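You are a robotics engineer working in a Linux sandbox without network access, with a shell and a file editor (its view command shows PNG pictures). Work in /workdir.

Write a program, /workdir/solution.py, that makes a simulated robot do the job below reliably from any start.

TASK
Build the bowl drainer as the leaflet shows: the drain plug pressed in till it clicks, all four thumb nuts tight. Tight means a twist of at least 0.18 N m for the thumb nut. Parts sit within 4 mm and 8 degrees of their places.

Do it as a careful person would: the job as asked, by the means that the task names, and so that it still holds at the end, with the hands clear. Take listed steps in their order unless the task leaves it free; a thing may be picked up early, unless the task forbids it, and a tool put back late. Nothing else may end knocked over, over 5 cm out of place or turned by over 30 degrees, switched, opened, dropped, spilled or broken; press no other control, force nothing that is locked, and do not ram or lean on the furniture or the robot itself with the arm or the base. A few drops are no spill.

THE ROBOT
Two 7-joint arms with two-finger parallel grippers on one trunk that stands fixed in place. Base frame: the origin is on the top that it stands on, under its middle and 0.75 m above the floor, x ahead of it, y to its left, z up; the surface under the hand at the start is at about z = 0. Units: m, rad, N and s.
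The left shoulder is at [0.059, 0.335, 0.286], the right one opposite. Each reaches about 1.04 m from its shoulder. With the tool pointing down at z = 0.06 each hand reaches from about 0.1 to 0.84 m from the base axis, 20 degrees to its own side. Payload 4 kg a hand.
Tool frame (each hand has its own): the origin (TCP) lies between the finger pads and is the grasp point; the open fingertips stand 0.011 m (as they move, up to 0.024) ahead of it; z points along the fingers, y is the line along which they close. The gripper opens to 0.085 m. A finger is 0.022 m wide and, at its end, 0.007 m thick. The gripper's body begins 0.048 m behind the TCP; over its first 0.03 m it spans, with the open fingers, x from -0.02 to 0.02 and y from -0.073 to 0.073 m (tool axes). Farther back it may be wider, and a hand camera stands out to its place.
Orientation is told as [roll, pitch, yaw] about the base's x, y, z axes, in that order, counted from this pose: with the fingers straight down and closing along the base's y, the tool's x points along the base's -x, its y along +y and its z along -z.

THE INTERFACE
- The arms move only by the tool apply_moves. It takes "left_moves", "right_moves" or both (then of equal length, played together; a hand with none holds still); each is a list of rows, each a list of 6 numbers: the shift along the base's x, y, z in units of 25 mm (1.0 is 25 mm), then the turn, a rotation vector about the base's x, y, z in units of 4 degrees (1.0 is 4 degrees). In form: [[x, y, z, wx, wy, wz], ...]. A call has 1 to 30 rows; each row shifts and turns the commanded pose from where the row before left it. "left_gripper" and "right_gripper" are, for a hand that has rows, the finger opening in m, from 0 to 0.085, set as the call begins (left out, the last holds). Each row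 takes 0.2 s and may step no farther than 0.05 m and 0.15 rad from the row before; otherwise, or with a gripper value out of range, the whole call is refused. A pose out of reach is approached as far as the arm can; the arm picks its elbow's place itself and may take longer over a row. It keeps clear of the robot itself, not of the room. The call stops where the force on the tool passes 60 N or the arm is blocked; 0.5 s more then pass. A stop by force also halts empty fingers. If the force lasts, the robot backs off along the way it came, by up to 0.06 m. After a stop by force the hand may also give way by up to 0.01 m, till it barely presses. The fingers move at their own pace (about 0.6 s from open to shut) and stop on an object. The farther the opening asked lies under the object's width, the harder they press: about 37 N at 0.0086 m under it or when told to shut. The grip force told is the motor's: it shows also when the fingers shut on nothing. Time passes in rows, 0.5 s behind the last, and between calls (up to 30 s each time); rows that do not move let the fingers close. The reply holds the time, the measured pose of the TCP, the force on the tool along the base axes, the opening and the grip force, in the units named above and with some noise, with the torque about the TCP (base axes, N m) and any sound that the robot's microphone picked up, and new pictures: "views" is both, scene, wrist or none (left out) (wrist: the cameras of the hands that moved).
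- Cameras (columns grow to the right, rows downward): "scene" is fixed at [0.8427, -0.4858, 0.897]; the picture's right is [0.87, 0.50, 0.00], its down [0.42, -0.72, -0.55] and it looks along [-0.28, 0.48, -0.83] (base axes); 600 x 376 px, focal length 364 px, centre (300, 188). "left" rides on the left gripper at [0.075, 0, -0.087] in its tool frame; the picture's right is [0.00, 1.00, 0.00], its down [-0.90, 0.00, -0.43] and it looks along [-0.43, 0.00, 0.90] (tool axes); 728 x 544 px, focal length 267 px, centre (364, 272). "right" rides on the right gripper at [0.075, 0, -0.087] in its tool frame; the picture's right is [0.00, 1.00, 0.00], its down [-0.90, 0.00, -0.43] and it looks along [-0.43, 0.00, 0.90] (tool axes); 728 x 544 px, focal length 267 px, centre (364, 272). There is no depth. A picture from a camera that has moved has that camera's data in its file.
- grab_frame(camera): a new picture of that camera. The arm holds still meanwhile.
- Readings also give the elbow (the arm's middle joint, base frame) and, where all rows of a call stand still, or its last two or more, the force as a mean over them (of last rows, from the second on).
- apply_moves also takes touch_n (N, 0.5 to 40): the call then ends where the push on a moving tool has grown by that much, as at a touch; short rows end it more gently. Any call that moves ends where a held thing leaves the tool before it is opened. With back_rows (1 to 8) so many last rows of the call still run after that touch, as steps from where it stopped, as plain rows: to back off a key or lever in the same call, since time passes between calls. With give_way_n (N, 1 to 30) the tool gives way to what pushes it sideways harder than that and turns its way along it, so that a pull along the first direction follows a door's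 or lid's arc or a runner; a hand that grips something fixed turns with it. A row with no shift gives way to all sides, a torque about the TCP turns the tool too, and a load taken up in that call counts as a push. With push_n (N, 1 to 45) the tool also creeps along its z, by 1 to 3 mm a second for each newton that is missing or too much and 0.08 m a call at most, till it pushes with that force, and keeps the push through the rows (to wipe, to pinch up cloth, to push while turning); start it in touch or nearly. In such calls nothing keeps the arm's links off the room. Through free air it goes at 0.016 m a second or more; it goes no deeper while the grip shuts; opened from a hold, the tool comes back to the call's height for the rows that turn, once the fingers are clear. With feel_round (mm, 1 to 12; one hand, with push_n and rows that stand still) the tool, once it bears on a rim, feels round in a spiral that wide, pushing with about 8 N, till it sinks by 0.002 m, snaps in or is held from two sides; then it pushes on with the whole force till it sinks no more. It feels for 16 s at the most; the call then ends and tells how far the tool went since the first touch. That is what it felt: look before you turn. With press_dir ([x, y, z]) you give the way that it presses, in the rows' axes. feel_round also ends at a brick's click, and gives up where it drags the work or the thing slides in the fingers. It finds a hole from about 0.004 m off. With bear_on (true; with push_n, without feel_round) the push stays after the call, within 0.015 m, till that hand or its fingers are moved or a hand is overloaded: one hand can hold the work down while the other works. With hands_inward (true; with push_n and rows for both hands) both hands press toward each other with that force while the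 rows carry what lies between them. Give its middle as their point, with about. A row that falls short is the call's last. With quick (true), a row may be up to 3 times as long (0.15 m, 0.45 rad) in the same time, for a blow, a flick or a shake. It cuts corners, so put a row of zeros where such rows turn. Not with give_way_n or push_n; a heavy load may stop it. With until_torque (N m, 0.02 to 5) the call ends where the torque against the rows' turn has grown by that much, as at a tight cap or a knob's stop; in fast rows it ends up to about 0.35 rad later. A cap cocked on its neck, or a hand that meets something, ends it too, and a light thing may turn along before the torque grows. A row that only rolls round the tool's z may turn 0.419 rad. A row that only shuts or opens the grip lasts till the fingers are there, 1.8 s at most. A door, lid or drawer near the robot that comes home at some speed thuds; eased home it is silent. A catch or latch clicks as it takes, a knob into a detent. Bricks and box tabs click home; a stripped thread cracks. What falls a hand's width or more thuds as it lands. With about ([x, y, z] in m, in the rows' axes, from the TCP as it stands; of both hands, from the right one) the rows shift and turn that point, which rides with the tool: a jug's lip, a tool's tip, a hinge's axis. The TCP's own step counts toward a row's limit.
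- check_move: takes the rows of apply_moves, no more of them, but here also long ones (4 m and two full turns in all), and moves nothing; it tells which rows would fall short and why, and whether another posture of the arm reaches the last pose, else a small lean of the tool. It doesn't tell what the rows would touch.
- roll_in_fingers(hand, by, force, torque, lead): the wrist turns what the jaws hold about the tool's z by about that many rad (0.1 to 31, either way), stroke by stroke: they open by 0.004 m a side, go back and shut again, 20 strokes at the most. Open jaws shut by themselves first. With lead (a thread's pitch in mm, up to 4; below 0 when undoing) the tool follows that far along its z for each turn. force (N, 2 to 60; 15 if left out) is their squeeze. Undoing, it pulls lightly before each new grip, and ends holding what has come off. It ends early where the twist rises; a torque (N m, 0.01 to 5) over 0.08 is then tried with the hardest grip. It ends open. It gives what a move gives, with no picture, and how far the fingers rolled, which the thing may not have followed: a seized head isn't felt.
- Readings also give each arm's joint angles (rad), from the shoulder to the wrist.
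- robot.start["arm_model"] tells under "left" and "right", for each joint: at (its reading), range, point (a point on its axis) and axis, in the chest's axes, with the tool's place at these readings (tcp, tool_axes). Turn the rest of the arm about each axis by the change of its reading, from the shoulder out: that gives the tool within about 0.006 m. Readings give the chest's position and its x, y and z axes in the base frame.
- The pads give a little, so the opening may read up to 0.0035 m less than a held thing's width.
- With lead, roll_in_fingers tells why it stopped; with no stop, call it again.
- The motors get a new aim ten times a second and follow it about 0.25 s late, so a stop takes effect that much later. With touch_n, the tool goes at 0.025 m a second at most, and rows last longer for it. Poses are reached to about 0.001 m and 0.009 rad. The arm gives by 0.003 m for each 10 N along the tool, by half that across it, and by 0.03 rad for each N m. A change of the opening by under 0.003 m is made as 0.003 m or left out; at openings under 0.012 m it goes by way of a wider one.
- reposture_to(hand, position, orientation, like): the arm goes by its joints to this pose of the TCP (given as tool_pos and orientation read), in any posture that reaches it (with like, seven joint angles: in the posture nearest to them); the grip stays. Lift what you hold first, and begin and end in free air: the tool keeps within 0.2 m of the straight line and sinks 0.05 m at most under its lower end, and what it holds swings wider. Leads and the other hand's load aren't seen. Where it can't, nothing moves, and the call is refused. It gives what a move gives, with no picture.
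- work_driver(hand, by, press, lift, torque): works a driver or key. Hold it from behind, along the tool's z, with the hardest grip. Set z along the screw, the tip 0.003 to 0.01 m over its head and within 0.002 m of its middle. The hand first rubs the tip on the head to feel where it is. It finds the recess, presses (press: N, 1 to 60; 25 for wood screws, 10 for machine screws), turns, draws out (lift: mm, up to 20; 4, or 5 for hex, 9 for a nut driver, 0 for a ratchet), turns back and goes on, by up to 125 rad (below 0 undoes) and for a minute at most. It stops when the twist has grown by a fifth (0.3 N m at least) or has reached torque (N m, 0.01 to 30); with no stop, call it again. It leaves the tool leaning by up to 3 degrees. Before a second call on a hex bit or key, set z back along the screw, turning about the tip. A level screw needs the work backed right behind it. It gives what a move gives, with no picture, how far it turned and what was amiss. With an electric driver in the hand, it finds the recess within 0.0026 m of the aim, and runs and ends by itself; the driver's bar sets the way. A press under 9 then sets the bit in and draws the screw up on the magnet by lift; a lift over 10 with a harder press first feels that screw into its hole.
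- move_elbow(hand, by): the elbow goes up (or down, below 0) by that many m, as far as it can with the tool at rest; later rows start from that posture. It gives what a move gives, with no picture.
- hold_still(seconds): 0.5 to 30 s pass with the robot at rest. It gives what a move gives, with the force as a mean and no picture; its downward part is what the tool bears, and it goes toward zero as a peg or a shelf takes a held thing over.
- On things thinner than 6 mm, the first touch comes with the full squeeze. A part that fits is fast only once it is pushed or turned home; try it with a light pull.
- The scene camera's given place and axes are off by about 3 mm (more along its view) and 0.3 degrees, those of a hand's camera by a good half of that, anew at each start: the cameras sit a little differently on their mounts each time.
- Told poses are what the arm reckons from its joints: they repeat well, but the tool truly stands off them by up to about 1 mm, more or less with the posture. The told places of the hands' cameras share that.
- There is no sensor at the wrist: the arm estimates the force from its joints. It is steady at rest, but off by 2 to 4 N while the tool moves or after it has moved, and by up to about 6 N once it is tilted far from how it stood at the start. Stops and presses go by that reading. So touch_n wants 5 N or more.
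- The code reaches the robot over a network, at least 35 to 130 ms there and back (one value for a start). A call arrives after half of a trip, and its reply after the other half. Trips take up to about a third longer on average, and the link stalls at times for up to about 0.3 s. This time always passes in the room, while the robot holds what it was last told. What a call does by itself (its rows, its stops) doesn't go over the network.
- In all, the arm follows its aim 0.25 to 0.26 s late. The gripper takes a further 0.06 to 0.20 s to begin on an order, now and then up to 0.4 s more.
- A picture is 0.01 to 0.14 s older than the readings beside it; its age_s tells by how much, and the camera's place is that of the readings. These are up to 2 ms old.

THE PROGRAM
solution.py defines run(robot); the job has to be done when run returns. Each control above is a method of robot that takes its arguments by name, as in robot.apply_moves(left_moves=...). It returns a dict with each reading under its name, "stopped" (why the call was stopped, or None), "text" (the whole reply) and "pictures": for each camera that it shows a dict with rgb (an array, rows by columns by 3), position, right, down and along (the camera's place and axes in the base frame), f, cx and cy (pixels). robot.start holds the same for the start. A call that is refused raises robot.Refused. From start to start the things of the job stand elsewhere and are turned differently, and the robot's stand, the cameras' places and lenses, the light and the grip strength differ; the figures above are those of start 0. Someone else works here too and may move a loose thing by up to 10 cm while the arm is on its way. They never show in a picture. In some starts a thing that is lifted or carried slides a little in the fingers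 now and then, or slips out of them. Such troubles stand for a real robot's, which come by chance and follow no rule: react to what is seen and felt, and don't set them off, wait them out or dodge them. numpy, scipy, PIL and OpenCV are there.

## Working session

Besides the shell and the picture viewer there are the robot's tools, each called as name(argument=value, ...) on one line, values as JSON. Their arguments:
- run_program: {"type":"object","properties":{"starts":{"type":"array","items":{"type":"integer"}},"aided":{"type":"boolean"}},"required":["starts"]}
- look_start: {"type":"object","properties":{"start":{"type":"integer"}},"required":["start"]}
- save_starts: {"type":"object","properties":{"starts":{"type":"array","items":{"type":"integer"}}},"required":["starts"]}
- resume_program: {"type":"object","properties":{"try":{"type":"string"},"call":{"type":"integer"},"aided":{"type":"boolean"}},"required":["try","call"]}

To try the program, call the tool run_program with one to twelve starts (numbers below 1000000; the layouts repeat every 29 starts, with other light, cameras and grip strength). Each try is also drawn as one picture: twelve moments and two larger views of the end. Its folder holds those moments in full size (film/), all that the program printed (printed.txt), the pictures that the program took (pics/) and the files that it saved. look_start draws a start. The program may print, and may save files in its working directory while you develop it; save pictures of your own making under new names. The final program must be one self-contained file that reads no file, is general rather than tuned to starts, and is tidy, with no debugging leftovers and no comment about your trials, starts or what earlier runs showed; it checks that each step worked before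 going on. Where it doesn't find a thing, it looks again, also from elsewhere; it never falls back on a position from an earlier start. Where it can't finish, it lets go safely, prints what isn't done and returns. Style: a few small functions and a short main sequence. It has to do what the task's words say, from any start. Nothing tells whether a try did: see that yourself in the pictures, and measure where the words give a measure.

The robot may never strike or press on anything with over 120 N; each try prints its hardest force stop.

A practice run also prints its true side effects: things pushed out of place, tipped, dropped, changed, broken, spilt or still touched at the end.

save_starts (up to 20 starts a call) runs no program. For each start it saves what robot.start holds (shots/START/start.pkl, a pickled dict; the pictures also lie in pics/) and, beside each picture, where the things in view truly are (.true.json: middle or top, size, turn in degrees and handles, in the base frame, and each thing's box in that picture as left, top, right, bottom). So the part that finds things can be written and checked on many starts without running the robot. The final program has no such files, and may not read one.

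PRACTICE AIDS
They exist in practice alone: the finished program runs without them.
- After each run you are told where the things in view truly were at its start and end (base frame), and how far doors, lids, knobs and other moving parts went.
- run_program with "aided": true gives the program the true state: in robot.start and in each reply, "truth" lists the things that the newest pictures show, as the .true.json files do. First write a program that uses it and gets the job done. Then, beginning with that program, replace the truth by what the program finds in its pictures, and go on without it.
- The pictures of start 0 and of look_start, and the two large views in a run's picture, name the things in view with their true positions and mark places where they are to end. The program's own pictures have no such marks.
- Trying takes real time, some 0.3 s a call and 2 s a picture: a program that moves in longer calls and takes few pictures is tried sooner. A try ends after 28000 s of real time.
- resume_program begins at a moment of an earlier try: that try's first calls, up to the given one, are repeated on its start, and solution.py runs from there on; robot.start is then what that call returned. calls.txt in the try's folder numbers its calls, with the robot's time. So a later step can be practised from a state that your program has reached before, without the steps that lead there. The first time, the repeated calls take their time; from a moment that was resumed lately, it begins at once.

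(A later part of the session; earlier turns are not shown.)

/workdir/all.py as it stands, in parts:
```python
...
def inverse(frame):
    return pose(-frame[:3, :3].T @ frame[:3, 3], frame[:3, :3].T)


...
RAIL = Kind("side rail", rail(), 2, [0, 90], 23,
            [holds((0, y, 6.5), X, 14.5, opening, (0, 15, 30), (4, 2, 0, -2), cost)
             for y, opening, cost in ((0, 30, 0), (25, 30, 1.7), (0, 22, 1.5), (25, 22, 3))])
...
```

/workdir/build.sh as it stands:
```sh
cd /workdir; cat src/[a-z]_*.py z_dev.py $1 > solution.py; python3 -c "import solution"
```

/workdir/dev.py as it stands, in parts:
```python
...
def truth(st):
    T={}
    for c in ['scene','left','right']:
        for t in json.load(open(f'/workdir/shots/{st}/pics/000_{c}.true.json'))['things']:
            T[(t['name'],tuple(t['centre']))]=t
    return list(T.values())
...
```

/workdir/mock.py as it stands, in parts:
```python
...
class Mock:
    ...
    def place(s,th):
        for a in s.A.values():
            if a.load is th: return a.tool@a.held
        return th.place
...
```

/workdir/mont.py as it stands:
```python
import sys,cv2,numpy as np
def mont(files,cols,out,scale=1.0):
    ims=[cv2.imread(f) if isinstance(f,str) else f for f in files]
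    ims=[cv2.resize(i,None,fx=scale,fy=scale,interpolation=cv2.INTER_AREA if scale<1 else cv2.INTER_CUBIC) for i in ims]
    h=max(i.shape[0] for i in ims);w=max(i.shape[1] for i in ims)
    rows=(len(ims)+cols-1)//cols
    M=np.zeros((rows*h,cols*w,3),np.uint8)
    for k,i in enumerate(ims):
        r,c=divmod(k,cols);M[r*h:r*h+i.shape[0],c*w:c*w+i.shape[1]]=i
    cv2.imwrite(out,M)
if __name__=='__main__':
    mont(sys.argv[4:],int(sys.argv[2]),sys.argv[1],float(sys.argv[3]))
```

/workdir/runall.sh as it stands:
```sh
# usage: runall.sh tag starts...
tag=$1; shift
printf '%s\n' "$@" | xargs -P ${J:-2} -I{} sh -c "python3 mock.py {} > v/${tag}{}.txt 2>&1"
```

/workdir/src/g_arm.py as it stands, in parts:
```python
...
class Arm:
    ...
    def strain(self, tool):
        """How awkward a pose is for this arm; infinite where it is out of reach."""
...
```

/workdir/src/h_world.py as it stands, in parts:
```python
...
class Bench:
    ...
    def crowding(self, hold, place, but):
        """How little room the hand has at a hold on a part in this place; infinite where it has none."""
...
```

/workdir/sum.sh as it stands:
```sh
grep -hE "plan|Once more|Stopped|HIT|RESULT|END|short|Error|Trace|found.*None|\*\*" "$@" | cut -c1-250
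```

```bash
cd /workdir; cat z_dev.py mock.py; cat lib.py
```

```text
# ---------------------------------------------------------------- development hooks
import time, pickle, os, traceback
LIMIT = 2700
REC = {"f": None, "t0": time.time(), "robot": None, "worker": None, "truth": {}}
np.set_printoptions(precision=1, suppress=True, linewidth=200)
def true_err(kind, place):
    c = [t for t in REC["truth"] if t["name"] == kind.name]
    if not c or place is None: return ""
    m = carry(place, kind.shape.middle); t = min(c, key=lambda t: np.linalg.norm(m - t["centre"]))
    return "err %s tilt %.0f/%s" % ((m - t["centre"]) / MM, np.degrees(angle(place[:3, 2], UP)), t["tilt"])
def delta(a, b, frame=np.eye(4)):
    return "d%s r%s" % ((a - b)[:3, 3] @ frame[:3, :3] / MM, np.degrees(rotvec(a[:3, :3] @ b[:3, :3].T) @ frame[:3, :3]))
def log(tag, *a):
    w = REC["worker"]
    if tag in ("relocate", "tray", "inspect"):
        thing, place, q = a
        print("  ", tag, thing.kind.name, "q%.2f" % q, delta(place, thing.place), true_err(thing.kind, place))
    elif tag == "load":
        arm, fits = a
        for place, q in fits:
            print("   load q%.2f" % q, delta(place, arm.tool @ arm.gripped, arm.tool), true_err(arm.load.kind, place))
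    elif tag in ("lowered", "felt", "pressed", "stroke", "short"):
        arm, home = a
        print("  ", tag, delta(arm.tool, home), "F", np.array(REC["r"][arm.side + "_force"]), "M", (np.array(REC["r"].get(arm.side + "_moment", [0] * 3)) * 1000).round(), "gap %.1f j7 %.2f" % (arm.gap / MM, arm.joints[6]))
    else:
        print("  ", tag, *a)
def joints_text(k, r):
    side = k.get("hand") or ("left" if "left_moves" in k else "right")
    w = REC["worker"]
    if getattr(w, "arms", None) is None or "chest axes" not in r: return ""
    arm = w.arms[side == "right"]; tool = pose(r[side + "_tool_pos"], Rotation.from_euler("xyz", r[side + "_orientation"]).as_matrix() @ DOWN)
    up, fore = arm.links(tool); way = unit(up + fore); e = np.array(r[side + "_elbow"]) - arm.shoulder; e -= way * (e @ way); u = up - way * (up @ way)
    return "@ p%s q%s sw%.0f lee%.0f" % (np.round(tool[:3, 3] / MM).astype(int).tolist(), np.round(r[side + "_joint angles"], 2).tolist(), np.degrees(np.arctan2(np.cross(u, e) @ way, u @ e)), min(arm.leeway(tool), 9) / MM)
class Spy:
    def __init__(s, robot):
        s.r = robot; s.start = robot.start; s.Refused = robot.Refused; s.n = 0; s.last = time.time(); s.sim = 0; s.real = 0; s.pics = 0
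        REC["truth"] = robot.start.get("truth", [])
    def __getattr__(s, name):
        def call(**k):
            t = time.time(); think = t - s.last
            if t - REC["t0"] > LIMIT: raise SystemError
            try: r = getattr(s.r, name)(**k)
            except s.Refused as e:
                print("REFUSED", name, {a: b for a, b in k.items() if "moves" not in a}, e); s.last = time.time()
                rows = k.get("left_moves") or k.get("right_moves")
                if not rows or "push_n" in k or np.abs(np.array(rows)[:, 3:]).max() < 2.2: raise
                print("rows", np.round(rows[:4], 4).tolist())
                r = s.r.apply_moves(quick=True, **k)
            REC["r"] = r; s.n += 1; s.last = time.time(); s.real += s.last - t; s.pics += len(r.get("pictures", {}))
            if r.get("pictures") and "truth" in r: REC["truth"] = r["truth"]
            known = ("time_s", "left_", "right_", "chest")
            extra = " | ".join(l for l in r["text"].split("\n") if l.strip() and not l.startswith(known) and ".png" not in l and "joints allow" not in l and not l.startswith("stopped in row"))
            print("#%d t%.1f [%.1f+%.1fs] %s" % (s.n, r.get("time_s", 0), think, s.last - t, name[:5]),
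                  {a: (len(b) if "moves" in a else round(b, 4) if isinstance(b, float) else b) for a, b in k.items() if a not in ("like", "orientation", "position", "press_dir")}, (r.get("stopped") or "").split("; the commanded")[0], extra[:600], joints_text(k, r))
            return r
        return call
_init = Worker.__init__
def _new_init(self, robot):
    REC["worker"] = self; _init(self, robot)
Worker.__init__ = _new_init
_survey = Worker.survey
def _new_survey(self):
    _survey(self)
    print("   leaflet", (inverse(self.bench.mat) @ self.bench.leaflet)[:2, 3] / MM, np.degrees(heading(inverse(self.bench.mat) @ self.bench.leaflet)).round(1))
    print("   mat", self.bench.mat[:3, 3] / MM, np.degrees(heading(self.bench.mat)).round(1))
    for t in self.bench.things:
        print("   found", t.kind.name, None if t.place is None else t.middle / MM, "" if t.place is None else true_err(t.kind, t.place))
    return True
Worker.survey = _new_survey
_fit_next = Worker.fit_next
def _new_fit_next(self, kind, seats):
    print("=====", kind.name, "real %.0f" % (time.time() - REC["t0"]), "call", self.robot.n)
    try: return _fit_next(self, kind, seats)
    except (Trouble, Stuck, self.robot.Refused): raise
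    except SystemError: raise
    except Exception:
        print(traceback.format_exc())
        if getattr(self.robot.r, "mock", 0): raise
        raise Trouble("DEV: error")
Worker.fit_next = _new_fit_next
_run = run
def run(robot):
    REC["t0"] = time.time(); spy = Spy(robot)
    try: _run(spy)
    except SystemError: print('DEV: out of time')
    finally: print("END real %.0f in calls %.0f calls %d pics %d" % (time.time() - REC["t0"], spy.real, spy.n, spy.pics))
from lib import *
import lib,copy,time
exec(compile(open('/workdir/z_dev.py').read(),'/workdir/z_dev.py','exec'),lib.__dict__)
KINDS={k.name:k for k in KIT}
def S(): return Shape()
def look_solids(kind):
    sol=[(p,c,col) for p,c,col in kind.shape.solids]
    x=S()
    def hole(d,z0,z1,a=0,b=0): x.solid(ring(d,z0-.05,a,b)+ring(d,z1+.05,a,b),HOLE)
    if kind is TRAY:
        for s in SOCKETS: x.solid(block(13.2,13.2,29,30.05,*s),HOLE)
        hole(20,17,18,*DRAIN)
    if kind is SHELF:
        for a in(105,-105):
            for b in(64,-64): hole(7,0,11.3,a,b)
    if kind is RAIL:
        for b in(64,-64): hole(7.4,0,12.9,0,b)
    if kind is NUT:
        hole(6.4,0,16);sol=sol[1:]
        for k in range(8): x.solid([tuple(carry(flat(yaw=k*np.pi/4),(a,b,z))) for a,b in((0,0),(10.55,-4.37),(12.6,-.85),(12.6,.85),(10.55,4.37)) for z in(3.8,16)],TEAL)
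    if kind is HOLDER:
        sol=[];x.solid(block(51,51,0,3),TEAL)
        for s in(-1,1): x.solid(block(51.6,2.9,0,69.5,0,s*24.35),TEAL).solid(block(2.9,51.6,0,69.5,s*24.35),TEAL)
    return sol+x.solids
SHEET=[(a,b,8) for a,b,_ in S().solid(block(420,300,-3,0,0,155),0).solids]+[S().solid(block(w,h,0,.2,a,b),0).solids[0][:2]+(7,) for a,b,w,h in DRAWINGS]
LOOK={k:look_solids(k) for k in KIT}
COL={LIGHT:(190,190,188),TEAL:(20,125,125),DARK:(38,38,42),HOLE:(25,25,28),STEEL:(150,150,160),9:(58,58,66),7:(130,135,140),8:(195,205,225)}
def render(frame,pic,bodies,rng):
    H,W=pic['rgb'].shape[:2];f=pic['f'];c=np.array([pic['cx'],pic['cy']])-.5
    zb=np.full((H,W),9,'f4');im=np.full((H,W,3),110,'f4');back=inverse(frame);sun=unit(np.array([.3,.5,.8]))
    for solids,T in bodies:
        M=back@T
        for planes,corners,col in solids:
            P=carry(M,corners)
            if P[:,2].max()<.01: continue
            if P[:,2].min()<.01: u0,v0,u1,v1=0,0,W,H
            else:
                q=P[:,:2]/P[:,2:]*f+c;u0,v0=np.maximum(np.floor(q.min(0)).astype(int),0);u1,v1=np.minimum(np.ceil(q.max(0)).astype(int)+1,(W,H))
            if u1<=u0 or v1<=v0: continue
            n=(planes[:,:3]@M[:3,:3].T).astype('f4');d=(planes[:,3]-n@M[:3,3]).astype('f4')
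            x=((np.arange(u0,u1)-c[0])/f).astype('f4')[None];y=((np.arange(v0,v1)-c[1])/f).astype('f4')[:,None]
            near=np.zeros((v1-v0,u1-u0),'f4');far=near+9;idx=np.zeros(near.shape,'u1')
            for k in range(len(n)):
                r=n[k,0]*x+(n[k,1]*y+n[k,2]);t=-d[k]/np.where(r==0,1e-9,r)
                m=(r<0)&(t>near);near[m]=t[m];idx[m]=k;far=np.where(r>0,np.minimum(far,t),far)
            hit=(near<far)&(near>0.005)&(near<zb[v0:v1,u0:u1]);zb[v0:v1,u0:u1][hit]=near[hit]
            nw=planes[:,:3]@T[:3,:3].T;sh=.62+.25*nw@sun+.15*nw[:,2]
            im[v0:v1,u0:u1][hit]=(sh[:,None]*np.array(COL[col]))[idx[hit]]
    return np.clip(cv2.GaussianBlur(im,(0,0),.7)+rng.normal(size=(H,W,1))*1.5,0,255).astype('u1')
def true_bench(st,rng):
    B=Bench();tr=truth(st);t=[t for t in tr if t['name']=='drip tray'][0]
    B.mat=flat(*t['centre'][:2],0,np.radians(t['yaw']))@flat(0,-.06)
    B.leaflet=pickle.load(open('/workdir/leaflets.pkl','rb'))[st%29]
    for t in tr:
        k=KINDS[t['name']];th=B.missing(k)[0];yaw=np.radians(t['yaw'])
        rest=k.rests[0] if t['tilt']<25 else min(k.rests,key=lambda r:abs(np.degrees(np.arccos(r[2,2]))-t['tilt']))
        if k is LEG: yaw+=np.pi
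        if k is PLUG: yaw+=np.pi/2*(1 if st%2 else -1)
        if k is NUT and 25<t['tilt']<60:
            x,y,_=carry(inverse(B.mat),t['centre']);yaw=heading(B.mat)+(np.pi/2*np.sign(y) if abs(abs(y)-.16)<abs(abs(x)-.44) else np.pi*(x<0))
            rest=pose(rotation=rot(Y*np.radians(t['tilt'])));rest=shifted(rest,-carry(rest,k.shape.middle))@flat(yaw=rng.uniform(0,1))
        T=B.grounded(k.shape,flat(*t['centre'][:2],0,yaw)@rest)
        th.place=B.settled(k.shape,T) if 3<t['tilt']<25 else T
    for k in KIT:
        for th in B.missing(k):
            while 1:
                T=B.mat@flat(rng.uniform(.1,.42),rng.uniform(-.14,.1),0,rng.uniform(0,6))@k.rests[0]
                if B.clearance([(k.shape,T)])>.012: th.place=T;break
    return B
class Refused(Exception): pass
class Mock:
    mock=1;Refused=Refused
    def __init__(s,st,trouble=''):
        s.rng=np.random.default_rng(st);s.B=true_bench(st,s.rng);s.S=start(st);s.t=0;s.hits=[];s.trouble=trouble;s.done=set()
        class R: start=s.S
        s.A={d:Arm(R,d) for d in('left','right')}
        for a in s.A.values(): a.gap=a.ask=OPEN;a.q=a.joints[6];a.mount=CAMERA;a.ledge=carry(s.B.leaflet,LEAFLET_TOP);a.fine=a.posture(a.tool)[2]
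        s.start=s.reply(['left','right','scene']);s.start['arm_model']=s.S['arm_model']
    def place(s,th):
        for a in s.A.values():
            if a.load is th: return a.tool@a.held
        return th.place
    def reply(s,cams=(),stopped=None,text=''):
        r=dict(stopped=stopped,text=text,time_s=s.t,pictures={});r['chest position']=s.S['chest position']
        for d,a in s.A.items():
            r[d+'_tool_pos']=a.tool[:3,3].round(4).tolist();r[d+'_orientation']=Rotation.from_matrix(a.tool[:3,:3]@DOWN).as_euler('xyz').round(3).tolist()
            r[d+'_force']=[0,0,0];r[d+'_finger_gap']=a.gap;r[d+'_joint angles']=[0]*6+[a.q];r[d+'_elbow']=a.shoulder+a.links(a.tool)[0]
        for d in cams:
            p=dict(s.S['pictures'][d]);F=told_place(p) if d=='scene' else s.A[d].tool@CAMERA
            bodies=[(LOOK[t.kind],s.place(t)) for t in s.B.things]+[([(a,b,9) for a,b,_ in MAT_SHAPE.solids],s.B.mat),
                ([(a,b,8) for a,b,_ in S().solid(block(1600,1000,-30,0,0,295),0).solids],s.B.mat),(SHEET,s.B.leaflet@pose(rotation=rot(X*np.pi/3)))]
            bodies+=[(gripper(round(a.gap/MM)).solids,a.tool) for a in s.A.values()]
            p.update(rgb=render(F,p,bodies,s.rng),position=F[:3,3],right=F[:3,0],down=F[:3,1],along=F[:3,2]);r['pictures'][d]=p
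            if os.environ.get('PICS'): cv2.imwrite('v/m%03d.png'%getattr(s,'np',0),p['rgb'][:,:,::-1]);s.np=getattr(s,'np',0)+1
        r['truth']=[dict(name=t.kind.name,centre=carry(s.place(t),t.shape.middle),tilt=round(np.degrees(angle(s.place(t)[:3,2],UP)))) for t in s.B.things]
        return r
    def column(s,th,T):
        for kind,seats in LEAFLET_STEPS:
            for seat in seats if kind is th.kind else []:
                for tw in kind.twins:
                    G=s.B.tray.place@seat@tw;d=(T-G)[:3,3]
                    if np.hypot(*d[:2])<1.6*MM and (twist(T,G)<.06 or kind in(NUT,PLUG) and T[2,2]>.995): return G,seat@tw
        return None,None
    def blocked(s,a,tool):
        hand=[(gripper(round(a.gap/MM)),tool),(WRIST,tool)]
        if s.B.headroom(hand)<-.5*MM and min(carry(tool,hand[0][0].corners)[:,2]-s.B.floor(carry(tool,hand[0][0].corners)))<-.5*MM: return 'hand-ground'
        if a.leeway(tool)<.07: return 'upper arm'
        if min(distance(sh,T,LEAFLET,s.B.leaflet) for sh,T in hand)<-.008: return 'leaflet'
        for th in s.B.things:
            if th.place is not None:
                for sh,T in hand:
                    if np.linalg.norm(carry(T,sh.middle)-th.middle)<sh.radius+th.shape.radius and distance(sh,T,th.shape,th.place)<-1.5*MM: return 'hand-'+th.kind.name
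        if a.load:
            T=tool@a.held;G,_=s.column(a.load,T)
            if G is not None: return 'seat' if T[2,3]<G[2,3]+(5*MM if a.load.kind is NUT else 0) else None
            if s.B.grounded(a.load.shape,T)[2,3]>T[2,3]+.5*MM: return 'load-ground'
            if s.B.clearance([(a.load.shape,T)])<-.5*MM: return 'load-thing'
    def grip(s,a,ask):
        a.ask=ask
        if a.load:
            if ask>a.gap:
                th=a.load;T=a.tool@a.held;a.load=None;G,seat=s.column(th,T);a.gap=ask
                if G is not None and T[2,3]-G[2,3]<th.kind.entry: th.place,th.seat=G,seat
                else:
                    th.place=s.B.settled(th.shape,T,s.B.bodies(th))
                    if T[2,3]-th.place[2,3]>4*MM: s.hits.append('dropped %s %.0f'%(th.kind.name,(T[2,3]-th.place[2,3])/MM))
            return
        if ask<a.gap:
            for th in s.B.things[1:]:
                if th.place is None: continue
                P=carry(inverse(a.tool)@th.place,np.vstack([th.shape.points,th.shape.corners]));tip=finger_tip(ask+9*MM)
                P=P[(np.abs(P[:,0])<.011)&(P[:,2]<tip)&(P[:,2]>tip-.037)&(np.abs(P[:,1])<a.gap/2+.002)]
                if len(P) and np.ptp(P[:,1])>ask:
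                    a.load=th;a.held=shifted(inverse(a.tool)@th.place,-Y*(P[:,1].max()+P[:,1].min())/2);a.gap=np.ptp(P[:,1])-.2*MM;th.place=th.seat=None;return
        a.gap=ask
    def disturb(s,a,speed):
        if 'move' in s.trouble and not a.load and speed>.01:
            for th in s.B.things:
                if th.kind not in s.done and th.seat is None and th.place is not None and np.linalg.norm(th.middle-a.tool[:3,3])<.12 and s.rng.random()<.3:
                    for _ in range(20):
                        T=shifted(th.place,rot(UP*s.rng.uniform(0,7))@X*s.rng.uniform(.03,.1))
                        if th.kind is not TRAY: T=s.B.settled(th.shape,T)
                        if s.B.clearance([(th.shape,T)],[th])>.004 and s.B.on_table(T[:3,3]):
                            print('** moved',th.kind.name,(T-th.place)[:3,3]/MM);s.B.move_tray(T) if th.kind is TRAY else setattr(th,'place',T);s.done.add(th.kind);break
        if a.load and speed>.012 and a.load not in s.done and s.rng.random()<.03:
            th=a.load
            if 'drop' in s.trouble and s.rng.random()<.5:
                s.done.add(th)
                for k in range(100):
                    T=s.B.grounded(th.shape,flat(*(a.tool[:2,3]+s.rng.normal(size=2)*(.02+.002*k)),0,s.rng.uniform(0,7))@th.kind.rests[s.rng.integers(len(th.kind.rests))])
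                    T=s.B.settled(th.shape,T)
                    if s.B.clearance([(th.shape,T)])>.002 and s.B.on_table(T[:3,3]): break
                print('** dropped',th.kind.name,T[:3,3]/MM,T[2,2]);th.place=T;a.load=None;a.gap=a.ask;return 'the held thing left the tool'
            if 'slide' in s.trouble:
                s.done.add(th);a.held=shifted(turned(a.held,Y*s.rng.normal()*.08,np.array([0,0,.018])),a.tool[2,:3]*[1,0,1]*-.003);print('** slid',th.kind.name)
    def apply_moves(s,left_moves=None,right_moves=None,left_gripper=None,right_gripper=None,views=None,touch_n=None,push_n=None,press_dir=None,feel_round=None,**k):
        d='left' if left_moves else 'right';a=s.A[d];rows=np.array(left_moves or right_moves);g=left_gripper if d=='left' else right_gripper
        if not 1<=len(rows)<=30 or np.linalg.norm(rows[:,:3],axis=1).max()*.025>.05 or (np.linalg.norm(rows[:,3:],axis=1)*np.radians(4)>np.where((np.abs(rows[:,:3]).max(1)<1e-6)&(np.linalg.norm(np.cross(rows[:,3:],a.tool[:3,2]),axis=1)<1.5),.419,.15)).any(): raise Refused('row too long')
        if g is not None: s.grip(a,g);s.t+=.5
        stopped=None;text='';s.t+=.6
        if push_n:
            rows=np.tile([0,0,-.04,0,0,0],(60,1));s.t-=10;touch_n=1
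        for row in rows:
            goal=pose(a.tool[:3,3]+row[:3]*.025,rot(np.radians(row[3:]*4))@a.tool[:3,:3]);step=apart(goal,a.tool)
            s.t+=max(.2,step/.025 if touch_n else 0)
            dist,bend,roll=a.posture(goal);q=a.fine+(roll-a.fine+np.pi)%(2*np.pi)-np.pi
            if dist>.732 or bend>2.03 or abs(q)>3.5: text='row fell short %.2f %.2f %.2f'%(dist,bend,q);s.hits.append(text);break
            for tool in between(a.tool,goal,MM if touch_n and goal[2,3]<a.tool[2,3] and s.blocked(a,goal) else .02) if step>1e-5 or twist(goal,a.tool)>1e-4 else []:
                why=s.blocked(a,tool)
                if why and not(tool[2,3]>a.tool[2,3]+.5*apart(tool,a.tool) and s.blocked(a,a.tool)):
                    if not(why=='seat' and a.load.kind is NUT) and not (why=='hand-drain plug' and a.gap<.001) and (why not in('seat','load-ground') or not touch_n): s.hits.append(why+('(touch)' if touch_n else ''));print('** HIT',why)
                    if touch_n: stopped='touch';break
                a.tool=tool
            a.fine=q;a.q=float(np.clip(q,-3.05,3.05))
            stopped=stopped or s.disturb(a,step)
            if stopped: break
        if push_n: stopped=None;text='heard: snap' if push_n>30 and (not a.load or s.rng.random()<.5) else ''
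        return s.reply([d] if views else [],stopped,text)
    def reposture_to(s,hand,position,orientation,like):
        a=s.A[hand];a.tool=pose(position,Rotation.from_euler('xyz',orientation).as_matrix()@DOWN);a.q=a.fine=a.posture(a.tool)[2];s.t+=4;return s.reply()
    def roll_in_fingers(s,hand,by,**k):
        a=s.A[hand];s.t+=20
        if a.load:
            G,_=s.column(a.load,a.tool@a.held)
            if G is not None: a.tool=shifted(a.tool,UP*(G-a.tool@a.held)[2,3])
            s.grip(a,a.gap+.008)
        return s.reply(stopped='the twist at the wrist rose to the torque asked for')
    def hold_still(s,seconds): s.t+=seconds;return s.reply()
if __name__=='__main__':
    for st in map(int,sys.argv[1:]):
        m=Mock(st,os.environ.get('T',''));t=time.time();lib.run(m)
        print('RESULT',st,'sim %.0f real %.0f'%(m.t,time.time()-t),'unseated',[t.kind.name for t in m.B.things[1:] if t.seat is None],'hits',collections.Counter(m.hits),flush=True)
import os,sys
os.environ['OMP_NUM_THREADS']='1';os.environ['OPENBLAS_NUM_THREADS']='1'
import glob
exec(compile(''.join(open(f).read() for f in sorted(glob.glob('/workdir/src/[a-z]_*.py'))),'/workdir/all.py','exec'))
open('/workdir/all.py','w').write(''.join(open(f).read() for f in sorted(glob.glob('/workdir/src/[a-z]_*.py'))))
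cv2.setNumThreads(1)
from dev import *
from mont import mont
def draw(v,items,scale=2,gamma=1):
    im=cv2.resize((255*(v.image[:,:,::-1].clip(0,255)/255)**gamma).astype('u1'),None,fx=scale,fy=scale,interpolation=cv2.INTER_CUBIC)
    for sh,T in items:
        e=v.edges(sh,T,[(m,U) for m,U in items if U is not T],3000)
        for p in e.pixels: cv2.circle(im,tuple(((p+.5)*scale*8-4).astype(int)),5,(0,0,255),-1,shift=3)
    return im
def start_views(st):
    S=start(st);V=[View(S['pictures']['scene'],told_place(S['pictures']['scene']))]
    M=finger_marks();M.middle=CAMERA[:3,3]
    for side in('left','right'):
        p=S['pictures'][side];tool=pose(S[side+'_tool_pos'],told_place(p)[:3,:3]@CAMERA[:3,:3].T)
        P,q=fit(M,np.eye(4),[View(p,CAMERA)],spread(2.5,.15))
        V.append(View(p,tool@inverse(P)@CAMERA,tool,S[side+'_finger_gap']))
    return V
def log(*a): print(*a)
_mounts={}
def run_view(run,name,gap=.085):
    side=name.split('_')[1]
    if (run,side) not in _mounts: _mounts[run,side]=Arm.calibrate(load_pic(f'/workdir/runs/{run}/pics/000_{side}.png'))
    p=load_pic(f'/workdir/runs/{run}/pics/{name}.png');tool=told_place(p)@inverse(CAMERA)
    return View(p,tool@_mounts[run,side],tool,gap)
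def zoom(v,items,point,r=55,scale=5,gamma=.55):
    im=draw(v,items,scale,gamma);x,y=(v.project(np.array(point))[0]*scale).astype(int);R=r*scale
    return cv2.copyMakeBorder(im,R,R,R,R,cv2.BORDER_CONSTANT)[y:y+2*R,x:x+2*R]
```

```bash
cd /workdir; sh build.sh; time sh runall.sh s 1 7 14 6; for i in 1 7 14 6; do echo "== $i"; sh sum.sh v/s$i.txt | tail -32; done
```

```text
== 1
   plan wire hoop 2.47 left 
   plan wire hoop 2.47 left 
   plan wire hoop 1.41 left 
   plan drain plug 0.03 left 
   plan spoon holder 0.04 left 
   plan cross divider 0.1 left 
   plan rack leg 1.1 left 
   plan rack leg 1.12 left 
   plan rack leg 1.43 right 
   plan rack leg 1.15 right 
   plan wire shelf 1.21 right 
   plan side rail 1.38 left 
   plan side rail 1.71 left 
   plan thumb nut 0.01 left 
   plan thumb nut 0.02 left 
   plan thumb nut 0.07 left 
   plan thumb nut 6.83 left relay
   plan thumb nut 0.31 right 
END real 149 in calls 52 calls 304 pics 75
RESULT 1 sim 657 real 149 unseated [] hits Counter()
== 7
   plan wire hoop 2.44 right 
   plan wire hoop 2.72 left 
   plan wire hoop 1.53 left 
   plan drain plug 0.03 left 
   plan spoon holder 0.04 left 
   plan cross divider 0.1 left 
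   plan rack leg 1.1 left 
   plan rack leg 1.12 left 
   plan rack leg 1.41 left 
   plan rack leg 1.45 right 
   plan wire shelf 0.9 right 
   plan side rail 0.41 left 
Once more, as no way to take the side rail to its place.
Once more, as no way to take the side rail to its place.
Once more, as no way to take the side rail to its place.
Once more, as no way to take the side rail to its place.
Once more, as no way to take the side rail to its place.
Once more, as no way to take the side rail to its place.
Once more, as no way to take the side rail to its place.
Once more, as no way to take the side rail to its place.
Once more, as no way to take the side rail to its place.
Once more, as no way to take the side rail to its place.
Once more, as no way to take the side rail to its place.
Once more, as no way to take the side rail to its place.
Once more, as no way to take the side rail to its place.
Stopped, as the same step went wrong too often. Not fitted: side rail, thumb nut.
END real 152 in calls 38 calls 212 pics 69
RESULT 7 sim 315 real 152 unseated ['side rail', 'thumb nut', 'thumb nut', 'thumb nut', 'thumb nut'] hits Counter()
== 14
   plan wire hoop 1.9 right 
   plan wire hoop 2.55 right 
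   plan wire hoop 0.89 right 
   plan drain plug 0.03 right 
   plan spoon holder 0.02 right 
   plan cross divider 0.11 right 
   plan rack leg 1.1 right 
   plan rack leg 1.12 right 
   plan rack leg 1.13 right 
   plan rack leg 3.87 right 
   plan wire shelf 3.02 right 
   plan side rail 0.55 right 
Once more, as no way to take the side rail to its place.
Once more, as no way to take the side rail to its place.
Once more, as no way to take the side rail to its place.
Once more, as no way to take the side rail to its place.
Once more, as no way to take the side rail to its place.
Once more, as no way to take the side rail to its place.
Once more, as no way to take the side rail to its place.
Once more, as no way to take the side rail to its place.
Once more, as no way to take the side rail to its place.
Once more, as no way to take the side rail to its place.
Once more, as no way to take the side rail to its place.
Once more, as no way to take the side rail to its place.
Once more, as no way to take the side rail to its place.
Stopped, as the same step went wrong too often. Not fitted: side rail, thumb nut.
END real 233 in calls 30 calls 198 pics 69
RESULT 14 sim 260 real 233 unseated ['side rail', 'thumb nut', 'thumb nut', 'thumb nut', 'thumb nut'] hits Counter()
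== 6
   plan wire hoop 2.46 left 
   plan wire hoop 1.4 left 
   plan wire hoop 1.41 left 
   plan drain plug 5.64 left relay
   plan drain plug 5.16 left 
   plan spoon holder 1.2 left 
   plan cross divider 0.07 left 
   plan rack leg 1.1 left 
   plan rack leg 1.12 left 
   plan rack leg 1.43 right 
   plan rack leg 1.15 right 
   plan wire shelf 0.9 right 
   plan side rail 0.36 left 
   plan side rail 1.76 left 
   plan thumb nut 0.02 left 
   plan thumb nut 0.05 left 
   plan thumb nut 0.02 left 
   plan thumb nut 8.25 left relay
** HIT hand-ground
   plan thumb nut 0.31 right 
END real 139 in calls 48 calls 314 pics 77
RESULT 6 sim 681 real 139 unseated [] hits Counter({'hand-ground(touch)': 1})
real	6m27.404s
user	10m44.593s
sys	0m11.619s
```

```bash
cd /workdir; cat > t13.py <<'EOF'
from mock import *
for st in (7,14,8):
    m=Mock(st);B=m.B
    print(st,[(t['name'],np.round(t['centre'],3).tolist(),t['yaw'],t['tilt']) for t in truth(st) if 'rail' in t['name']])
    for t in B.things:
        if t.kind is RAIL:
            print(np.round(inverse(B.mat)@t.place,3))
            for h in RAIL.holds:
              for tw in RAIL.twins:
                tool=t.place@tw@h.tool
                s=[a.strain(tool) for a in m.A.values()]
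                if tool[2,2]<-.4: print('  cost %.1f'%h.cost,np.round(s,1),round(B.crowding(h,t.place@tw,[t]),1),end=';')
            print()
EOF
python3 t13.py 2>&1 | cut -c1-1500; grep -n "find side\|found side" v/s7.txt v/s14.txt | head -20
```

```text
7 [('side rail', [0.612, 0.058, 0.013], -25.0, 0), ('side rail', [0.685, 0.123, 0.012], 171.0, 19)]
[[-0.4  0.9  0.   0.1]
 [-0.9 -0.4  0.  -0.1]
 [ 0.   0.   1.   0. ]
 [ 0.   0.   0.   1. ]]
  cost 1.5 [0.1 inf] inf;  cost 1.5 [0.1 1.4] inf;  cost 3.7 [0.1 inf] inf;  cost 3.7 [0.1 1.4] inf;  cost 2.0 [0.1 inf] inf;  cost 2.0 [0.1 1.4] inf;  cost 4.3 [0.1 inf] inf;  cost 4.3 [0.1 1.3] inf;  cost 2.5 [0.1 inf] 1.0;  cost 2.5 [0.1 1.3] 1.0;  cost 4.9 [0.1 inf] 1.0;  cost 4.9 [0.1 1.3] 1.0;  cost 3.0 [0.1 inf] 0.0;  cost 3.0 [0.1 1.3] 0.0;  cost 5.4 [0.1 inf] 0.0;  cost 5.4 [0.1 1.3] 0.0;  cost 0.8 [0.1 inf] inf;  cost 0.8 [0.1 0.1] inf;  cost 0.8 [0.1 inf] inf;  cost 0.8 [0.1 0. ] inf;  cost 1.2 [0.1 inf] 0.3;  cost 1.2 [0.1 0.1] 0.3;  cost 1.2 [0.1 inf] 0.3;  cost 1.2 [0.1 0. ] 0.3;  cost 1.8 [0.1 inf] 0.0;  cost 1.8 [0.1 0.1] 0.0;  cost 1.8 [0.1 inf] 0.0;  cost 1.8 [0.1 0. ] 0.0;  cost 2.2 [0.1 inf] 0.0;  cost 2.2 [0.1 0.1] 0.0;  cost 2.2 [0.1 inf] 0.0;  cost 2.2 [0.1 0. ] 0.0;  cost 0.0 [0.1 3.4] 0.0;  cost 0.0 [0.1 3.5] 0.0;  cost 0.5 [0.1 3.3] 0.0;  cost 0.5 [0.1 3.5] 0.0;  cost 1.0 [0.1 3.3] 0.0;  cost 1.0 [0.1 3.4] 0.0;  cost 1.5 [0.1 3.3] 0.0;  cost 1.5 [0.1 3.4] 0.0;  cost 3.2 [0.1 inf] inf;  cost 3.2 [0.1 1.5] inf;  cost 5.2 [0.1 inf] inf;  cost 5.2 [0.1 1.5] inf;  cost 3.7 [0.1 inf] inf;  cost 3.7 [0.1 1.5] inf;  cost 5.6 [0.1 inf] inf;  cost 5.6 [0.1 1.5] inf;  cost 4.2 [0.1 inf] 1.0;  cost 4.2 [0.1 1.5] 1.0;  cost 6.1 [0.1 inf] 1.0;  cost 6.1 [0.1 1.5] 1.0;  cost 4.7 [0.1 inf] 0.0;  cost 4.7 [0.1 1.5] 0.0;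  cost 6.5 [0.1 inf] 0.0;  cost 6.5 [0.1 1.5] 0.0;  cost 2.5 [0.1 inf] inf;  cost 2.5 [0.1 0.1] inf;  cost 4.0 [0.1 inf] inf;  cost 4.0 [0.1 0. ] inf;
[[ 0.2 -1.   0.   0.1]
 [ 0.9  0.1 -0.3 -0.2]
 [ 0.3  0.   1.   0. ]
 [ 0.   0.   0.   1. ]]
  cost 1.5 [inf inf] inf;  cost 1.5 [inf inf] inf;  cost 3.7 [inf inf] inf;  cost 3.7 [inf inf] inf;  cost 2.0 [inf inf] inf;  cost 2.0 [inf inf] inf;  cost 4.3 [inf inf] inf;  cost 4.3 [inf inf] inf;  cost 2.5 [inf inf] 1.0;  cost 2.5 [inf inf] inf;  cost 4.9 [inf inf] 1.0;  cost 4.9 [inf inf] inf;  cost 3.0 [inf inf] 0.0;  cost 3.0 [inf inf] 0.2;  cost 5.4 [inf inf] 0.0;  cost 5.4 [inf inf] 0.2;  cost 0.8 [inf inf] inf;  cost 0.8 [inf inf] inf;  cost 0.8 [inf inf] inf;  cost 0.8 [inf inf] inf;  cost 1.2 [inf inf] 0.3;  cost 1.2 [inf inf] 1.2;  cost 1.2 [inf inf] 0.3;  cost 1.2 [inf inf] 1.2;  cost 1.8 [inf inf] 0.0;  cost 1.8 [inf inf] 0.0;  cost 1.8 [inf inf] 0.0;  cost 1.8 [inf inf] 0.0;  cost 2.2 [inf inf] 0.0;  cost 2.2 [inf inf] 0.0;  cost 2.2 [inf inf] 0.0;  cost 2.2 [inf inf] 0.0;  cost 0.0 [inf inf] 0.5;  cost 0.0 [inf inf] 0.5;  cost 0.5 [inf inf] 0.0;  cost 0.5 [inf inf] 0.0;  cost 1.0 [inf inf] 0.0;  cost 1.0 [inf inf] 0.0;  cost 1.5 [inf inf] 0.0;  cost 1.5 [inf inf] 0.0;  cost 3.2 [inf inf] inf;  cost 3.2 [inf inf] inf;  cost 5.2 [inf inf] inf;  cost 5.2 [inf inf] inf;  cost 3.7 [inf inf] 1.7;  cost 3.7 [inf inf] inf;  cost 5.6 [inf inf] 1.7;  cost 5.6 [inf inf] inf;  cost 4.2 [inf inf] 0.0;  cost 4.2 [inf inf] inf;  cost 6.1 [inf inf] 0.0;  cost 6.1 [inf inf] inf;  cost 4.7 [inf inf] 0.0;  cost 4.7 [inf inf] 1.3;  cost 6.5 [inf inf] 0.0;  cost 6.5 [inf inf] 1.3;  cost 2.5 [inf inf] 1.1;  cost 2.5 [inf inf] inf;  cost 4.0 [inf inf] 1.1;  cost 4.0 [inf inf] inf;
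14 [('side rail', [0.595, -0.057, 0.013], 48.0, 0), ('side rail', [0.506, 0.161, 0.013], -123.0, 0)]
[[ 0.1  1.   0.   0. ]
 [-1.   0.1  0.  -0.1]
 [ 0.   0.   1.   0. ]
 [ 0.   0.   0.   1. ]]
  cost 1.5 [inf 0.1] inf;  cost 1.5 [inf 1.3] inf;  cost 3.7 [inf 0.1] inf;  cost 3.7 [inf 1.4] inf;  cost 2.0 [inf 0.1] inf;  cost 2.0 [inf 1.3] inf;  cost 4.3 [inf 0.1] inf;  cost 4.3 [inf 1.4] inf;  cost 2.5 [inf 0.1] 1.0;  cost 2.5 [inf 1.3] 1.0;  cost 4.9 [inf 0.1] 1.0;  cost 4.9 [inf 1.4] 1.0;  cost 3.0 [inf 0.1] 0.0;  cost 3.0 [inf 1.3] 0.0;  cost 5.4 [inf 0.1] 0.0;  cost 5.4 [inf 1.4] 0.0;  cost 0.8 [inf 0.1] inf;  cost 0.8 [inf  0.] inf;  cost 0.8 [0.  0.1] inf;  cost 0.8 [inf 0.1] inf;  cost 1.2 [inf 0.1] 0.3;  cost 1.2 [inf  0.] 0.3;  cost 1.2 [0.  0.1] 0.3;  cost 1.2 [inf 0.1] 0.3;  cost 1.8 [inf 0.1] 0.0;  cost 1.8 [inf  0.] 0.0;  cost 1.8 [0.  0.1] 0.0;  cost 1.8 [inf 0.1] 0.0;  cost 2.2 [inf 0.1] 0.0;  cost 2.2 [inf  0.] 0.0;  cost 2.2 [0.  0.1] 0.0;  cost 2.2 [inf 0.1] 0.0;  cost 0.0 [inf 0.1] 0.0;  cost 0.0 [0.2 0.1] 0.0;  cost 0.5 [inf 0.1] 0.0;  cost 0.5 [0.2 0.1] 0.0;  cost 1.0 [inf 0.1] 0.0;  cost 1.0 [0.2 0.1] 0.0;  cost 1.5 [inf 0.1] 0.0;  cost 1.5 [0.2 0.1] 0.0;  cost 3.2 [inf 0.1] inf;  cost 3.2 [inf  3.] inf;  cost 5.2 [inf 0.1] inf;  cost 5.2 [inf 3.1] inf;  cost 3.7 [inf 0.1] inf;  cost 3.7 [inf  3.] inf;  cost 5.6 [inf 0.1] inf;  cost 5.6 [inf 3.1] inf;  cost 4.2 [inf 0.1] 8.0;  cost 4.2 [inf 3.1] 1.0;  cost 6.1 [inf 0.1] 1.0;  cost 6.1 [inf 3.1] 1.0;  cost 4.7 [inf 0.1] 7.0;  cost 4.7 [inf 3.1] 0.0;  cost 6.5 [inf 0.1] 0.0;  cost 6.5 [inf 3.1] 0.0;  cost 2.5 [inf 0.1] inf;  cost 2.5 [inf  0.] inf;  cost 4.0 [0.1 0.1] inf;  cost 4.0 [inf 0.1] inf;
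[[-0.2 -1.   0.   0.3]
 [ 1.  -0.2  0.  -0.1]
 [ 0.   0.   1.   0. ]
 [ 0.   0.   0.   1. ]]
  cost 1.5 [0.  5.1] inf;  cost 1.5 [2.  0.1] inf;  cost 3.7 [inf 5.1] inf;  cost 3.7 [inf 0.1] inf;  cost 2.0 [0.  5.1] inf;  cost 2.0 [2.1 0.1] inf;  cost 4.3 [inf 5.1] inf;  cost 4.3 [inf 0.1] inf;  cost 2.5 [0.  5.1] 1.0;  cost 2.5 [2.1 0.1] 1.0;  cost 4.9 [inf 5.1] 1.0;  cost 4.9 [inf 0.1] 1.0;  cost 3.0 [0.  5.1] 0.0;  cost 3.0 [2.2 0.1] 0.0;  cost 5.4 [inf 5.2] 0.0;  cost 5.4 [inf 0.1] 0.0;  cost 0.8 [0.  0.9] inf;  cost 0.8 [inf 0.1] inf;  cost 0.8 [inf 0.9] inf;  cost 0.8 [inf 0.1] inf;  cost 1.2 [0.  0.9] 0.3;  cost 1.2 [inf 0.1] 0.3;  cost 1.2 [inf 0.9] 0.3;  cost 1.2 [inf 0.1] 0.3;  cost 1.8 [0.  0.9] 0.0;  cost 1.8 [3.6 0.1] 0.0;  cost 1.8 [inf  1.] 0.0;  cost 1.8 [3.5 0.1] 0.0;  cost 2.2 [0.  0.9] 0.0;  cost 2.2 [3.6 0.1] 0.0;  cost 2.2 [inf  1.] 0.0;  cost 2.2 [3.5 0.1] 0.0;  cost 0.0 [0.  0.3] 0.0;  cost 0.0 [inf 0.3] 0.0;  cost 0.5 [0.  0.3] 0.0;  cost 0.5 [inf 0.3] 0.0;  cost 1.0 [0.  0.3] 0.0;  cost 1.0 [inf 0.4] 0.0;  cost 1.5 [0.  0.3] 0.0;  cost 1.5 [inf 0.4] 0.0;  cost 3.2 [0.2 inf] inf;  cost 3.2 [2.  0.2] inf;  cost 5.2 [inf inf] inf;  cost 5.2 [inf 0.2] inf;  cost 3.7 [0.2 inf] inf;  cost 3.7 [2.  0.2] inf;  cost 5.6 [inf inf] inf;  cost 5.6 [inf 0.2] inf;  cost 4.2 [0.2 inf] 1.0;  cost 4.2 [2.1 0.2] 1.0;  cost 6.1 [inf inf] 1.0;  cost 6.1 [inf 0.2] 1.0;  cost 4.7 [0.3 inf] 0.0;  cost 4.7 [2.1 0.2] 0.0;  cost 6.5 [inf inf] 0.0;  cost 6.5 [inf 0.2] 0.0;  cost 2.5 [0.  1.1] inf;  cost 2.5 [inf 0.1] inf;  cost 4.0 [inf 1.2] inf;  cost 4.0 [inf 0.1] inf;
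8 [('side rail', [0.583, -0.025, 0.013], -137.0, 0), ('side rail', [0.6, 0.089, 0.012], 26.0, 10)]
[[ 0.  -1.   0.   0.1]
 [ 1.   0.   0.  -0.1]
 [ 0.   0.   1.   0. ]
 [ 0.   0.   0.   1. ]]
  cost 1.5 [inf 0.7] inf;  cost 1.5 [inf 0.1] inf;  cost 3.7 [inf 0.7] inf;  cost 3.7 [inf 0.1] inf;  cost 2.0 [inf 0.7] inf;  cost 2.0 [inf 0.1] inf;  cost 4.3 [inf 0.7] inf;  cost 4.3 [inf 0.1] inf;  cost 2.5 [inf 0.6] 1.0;  cost 2.5 [inf 0.1] inf;  cost 4.9 [inf 0.7] 1.0;  cost 4.9 [inf 0.1] 1.0;  cost 3.0 [inf 0.6] 0.0;  cost 3.0 [inf 0.1] inf;  cost 5.4 [inf 0.7] 0.0;  cost 5.4 [inf 0.1] 0.0;  cost 0.8 [inf 0.1] inf;  cost 0.8 [1.1 0.1] inf;  cost 0.8 [inf 0.1] inf;  cost 0.8 [0.1 0.1] inf;  cost 1.2 [inf 0.1] 0.3;  cost 1.2 [1.1 0.1] 0.3;  cost 1.2 [inf 0.1] 0.3;  cost 1.2 [0.1 0.1] 0.3;  cost 1.8 [inf 0.1] 0.0;  cost 1.8 [1.  0.1] 0.0;  cost 1.8 [inf 0.1] 0.0;  cost 1.8 [0.  0.1] 0.0;  cost 2.2 [inf 0.1] 0.0;  cost 2.2 [1.  0.1] 0.0;  cost 2.2 [inf 0.1] 0.0;  cost 2.2 [0.  0.1] 0.0;  cost 0.0 [0.  0.1] 0.0;  cost 0.0 [inf 0.1] 0.0;  cost 0.5 [0.  0.1] 0.0;  cost 0.5 [inf 0.1] 0.0;  cost 1.0 [0.  0.1] 0.0;  cost 1.0 [inf 0.1] 0.0;  cost 1.5 [0.  0.1] 0.0;  cost 1.5 [inf 0.1] 0.0;  cost 3.2 [inf 1.7] inf;  cost 3.2 [inf 0.1] inf;  cost 5.2 [inf 1.8] inf;  cost 5.2 [inf 0.1] inf;  cost 3.7 [inf 1.7] inf;  cost 3.7 [inf 0.1] inf;  cost 5.6 [inf 1.8] inf;  cost 5.6 [inf 0.1] inf;  cost 4.2 [inf 1.7] 1.0;  cost 4.2 [inf 0.1] inf;  cost 6.1 [inf 1.8] 1.0;  cost 6.1 [inf 0.1] 1.0;  cost 4.7 [inf 1.7] 0.0;  cost 4.7 [inf 0.1] inf;  cost 6.5 [inf 1.7] 0.0;  cost 6.5 [inf 0.1] 0.0;  cost 2.5 [inf 0.1] inf;  cost 2.5 [1.5 0.1] inf;  cost 4.0 [inf 0.1] inf;  cost 4.0 [0.7 0.1] inf;
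[[-0.3  0.9  0.   0.1]
 [-0.9 -0.3 -0.2 -0.2]
 [-0.2 -0.1  1.   0. ]
 [ 0.   0.   0.   1. ]]
  cost 1.5 [0.1 inf] inf;  cost 1.5 [inf inf] inf;  cost 3.7 [0.1 inf] inf;  cost 3.7 [inf inf] inf;  cost 2.0 [0.1 inf] 1.5;  cost 2.0 [inf inf] 0.5;  cost 4.3 [0.1 inf] 1.5;  cost 4.3 [inf inf] 0.5;  cost 2.5 [0.1 inf] 0.0;  cost 2.5 [inf inf] 0.0;  cost 4.9 [0.1 inf] 0.0;  cost 4.9 [inf inf] 0.0;  cost 3.0 [0.1 inf] 0.0;  cost 3.0 [inf inf] 0.0;  cost 5.4 [0.1 inf] 0.0;  cost 5.4 [inf inf] 0.0;  cost 0.8 [0.1 inf] 1.1;  cost 0.8 [0.7 inf] 0.0;  cost 0.8 [0.1 inf] 1.1;  cost 0.8 [0.7 inf] 0.0;  cost 1.2 [0.1 inf] 0.0;  cost 1.2 [0.7 inf] 0.0;  cost 1.2 [0.1 inf] 0.0;  cost 1.2 [0.8 inf] 0.0;  cost 1.8 [0.1 inf] 0.0;  cost 1.8 [0.7 inf] 0.0;  cost 1.8 [0.1 inf] 0.0;  cost 1.8 [0.8 inf] 0.0;  cost 2.2 [0.1 inf] 0.0;  cost 2.2 [0.7 inf] 0.0;  cost 2.2 [0.1 inf] 0.0;  cost 2.2 [0.8 inf] 0.0;  cost 0.0 [0.1 inf] 0.0;  cost 0.0 [ 0. inf] 0.0;  cost 0.5 [0.1 inf] 0.0;  cost 0.5 [ 0. inf] 0.0;  cost 1.0 [0.1 inf] 0.0;  cost 1.0 [ 0. inf] 0.0;  cost 1.5 [0.1 inf] 0.0;  cost 1.5 [ 0. inf] 0.0;  cost 3.2 [0.1 inf] inf;  cost 3.2 [inf inf] 0.9;  cost 5.2 [0.1 inf] inf;  cost 5.2 [inf inf] 0.9;  cost 3.7 [0.1 inf] inf;  cost 3.7 [inf inf] 0.0;  cost 5.6 [0.1 inf] inf;  cost 5.6 [inf inf] 0.0;  cost 4.2 [0.1 inf] 1.3;  cost 4.2 [inf inf] 0.0;  cost 6.1 [0.1 inf] 1.3;  cost 6.1 [inf inf] 0.0;  cost 4.7 [0.1 inf] 0.0;  cost 4.7 [inf inf] 0.0;  cost 6.5 [0.1 inf] 0.0;  cost 6.5 [inf inf] 0.0;  cost 2.5 [0.1 inf] inf;  cost 2.5 [1.3 inf] 0.0;  cost 4.0 [0.1 inf] inf;  cost 4.0 [1.4 inf] 0.0;
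v/s7.txt:29:   find side rail [(0.84, [612, 58, 12], 0), (0.51, [685, 123, 11], 78), (0.51, [685, 123, 11], 78), (0.7, [685, 123, 12], 16), (0.33, [439, -447, 5], 110)]
v/s7.txt:45:   found side rail [684.9 122.8  11.7] err [-0.1 -0.2 -0.1] tilt 16/16
v/s7.txt:46:   found side rail [612.   58.   12.5] err [ 0. -0.  0.] tilt 0/0
v/s7.txt:352:   find side rail [(0.72, [685, 123, 12], 15), (0.36, [691, 224, 7], 90), (0.38, [720, 37, 7], 90), (0.37, [720, 17, 7], 90), (0.38, [720, 81, 7], 90), (0.38, [720, 113, 7], 90)]
v/s7.txt:357:   find side rail [(0.72, [685, 123, 12], 15), (0.72, [685, 123, 12], 16), (0.36, [691, 225, 7], 90), (0.35, [691, 222, 7], 90), (0.37, [720, 3, 7], 90), (0.37, [720, 3, 7], 90)]
v/s7.txt:362:   find side rail [(0.72, [685, 123, 12], 15), (0.72, [685, 123, 12], 15), (0.35, [691, 224, 7], 90), (0.36, [691, 225, 7], 90), (0.35, [691, 245, 7], 90), (0.38, [720, 73, 7], 90)]
v/s7.txt:367:   find side rail [(0.72, [685, 123, 12], 15), (0.72, [685, 123, 12], 15), (0.36, [691, 223, 7], 90), (0.35, [691, 230, 7], 90), (0.36, [691, 244, 7], 90), (0.38, [720, 78, 7], 90)]
v/s7.txt:372:   find side rail [(0.71, [685, 123, 12], 16), (0.71, [685, 123, 12], 16), (0.37, [691, 225, 7], 90), (0.36, [691, 224, 7], 90), (0.38, [720, 22, 7], 90), (0.38, [720, 52, 7], 90)]
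v/s7.txt:377:   find side rail [(0.72, [685, 123, 12], 15), (0.35, [691, 224, 7], 90), (0.34, [691, 228, 7], 90), (0.35, [691, 245, 7], 90), (0.38, [720, 91, 7], 90), (0.38, [720, 77, 7], 90)]
v/s7.txt:382:   find side rail [(0.71, [685, 123, 12], 16), (0.36, [691, 223, 7], 90), (0.35, [691, 230, 7], 90), (0.36, [691, 242, 7], 90), (0.38, [720, 26, 7], 90), (0.37, [720, 7, 7], 90)]
v/s7.txt:387:   find side rail [(0.71, [685, 123, 12], 15), (0.71, [685, 123, 12], 15), (0.35, [691, 221, 7], 90), (0.36, [691, 224, 7], 90), (0.38, [720, 63, 7], 90), (0.38, [720, 32, 7], 90)]
v/s7.txt:392:   find side rail [(0.72, [685, 123, 12], 15), (0.72, [685, 123, 12], 15), (0.36, [691, 224, 7], 90), (0.38, [720, 38, 7], 90), (0.37, [720, 6, 7], 90), (0.38, [720, 22, 7], 90)]
v/s7.txt:397:   find side rail [(0.71, [685, 123, 12], 15), (0.71, [685, 123, 12], 15), (0.37, [691, 225, 7], 90), (0.36, [691, 221, 7], 90), (0.37, [720, 7, 7], 90), (0.38, [720, 39, 7], 90)]
v/s7.txt:402:   find side rail [(0.71, [685, 123, 12], 15), (0.71, [685, 123, 12], 15), (0.36, [691, 223, 7], 90), (0.37, [691, 225, 7], 90), (0.37, [720, 11, 7], 90), (0.38, [720, 43, 7], 90)]
v/s7.txt:407:   find side rail [(0.72, [685, 123, 12], 16), (0.35, [691, 222, 7], 90), (0.34, [691, 228, 7], 90), (0.35, [691, 261, 7], 90), (0.38, [720, 41, 7], 90), (0.38, [720, 35, 7], 90)]
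v/s14.txt:25:   find side rail [(0.84, [595, -57, 13], 0), (0.78, [506, 161, 12], 0), (0.78, [506, 161, 12], 0)]
v/s14.txt:41:   found side rail [505.9 161.2  12.3] err [-0.1  0.2 -0.2] tilt 0/0
v/s14.txt:42:   found side rail [595.1 -57.1  12.5] err [ 0.1 -0.1  0.1] tilt 0/0
v/s14.txt:337:   find side rail [(0.9, [595, -57, 13], 0), (0.37, [693, -2, 8], 95), (0.39, [704, -12, 8], 85), (0.45, [721, -30, 8], 96)]
v/s14.txt:342:   find side rail [(0.91, [595, -57, 12], 0), (0.38, [694, -3, 8], 96), (0.39, [703, -11, 8], 85), (0.45, [721, -29, 8], 95)]
```

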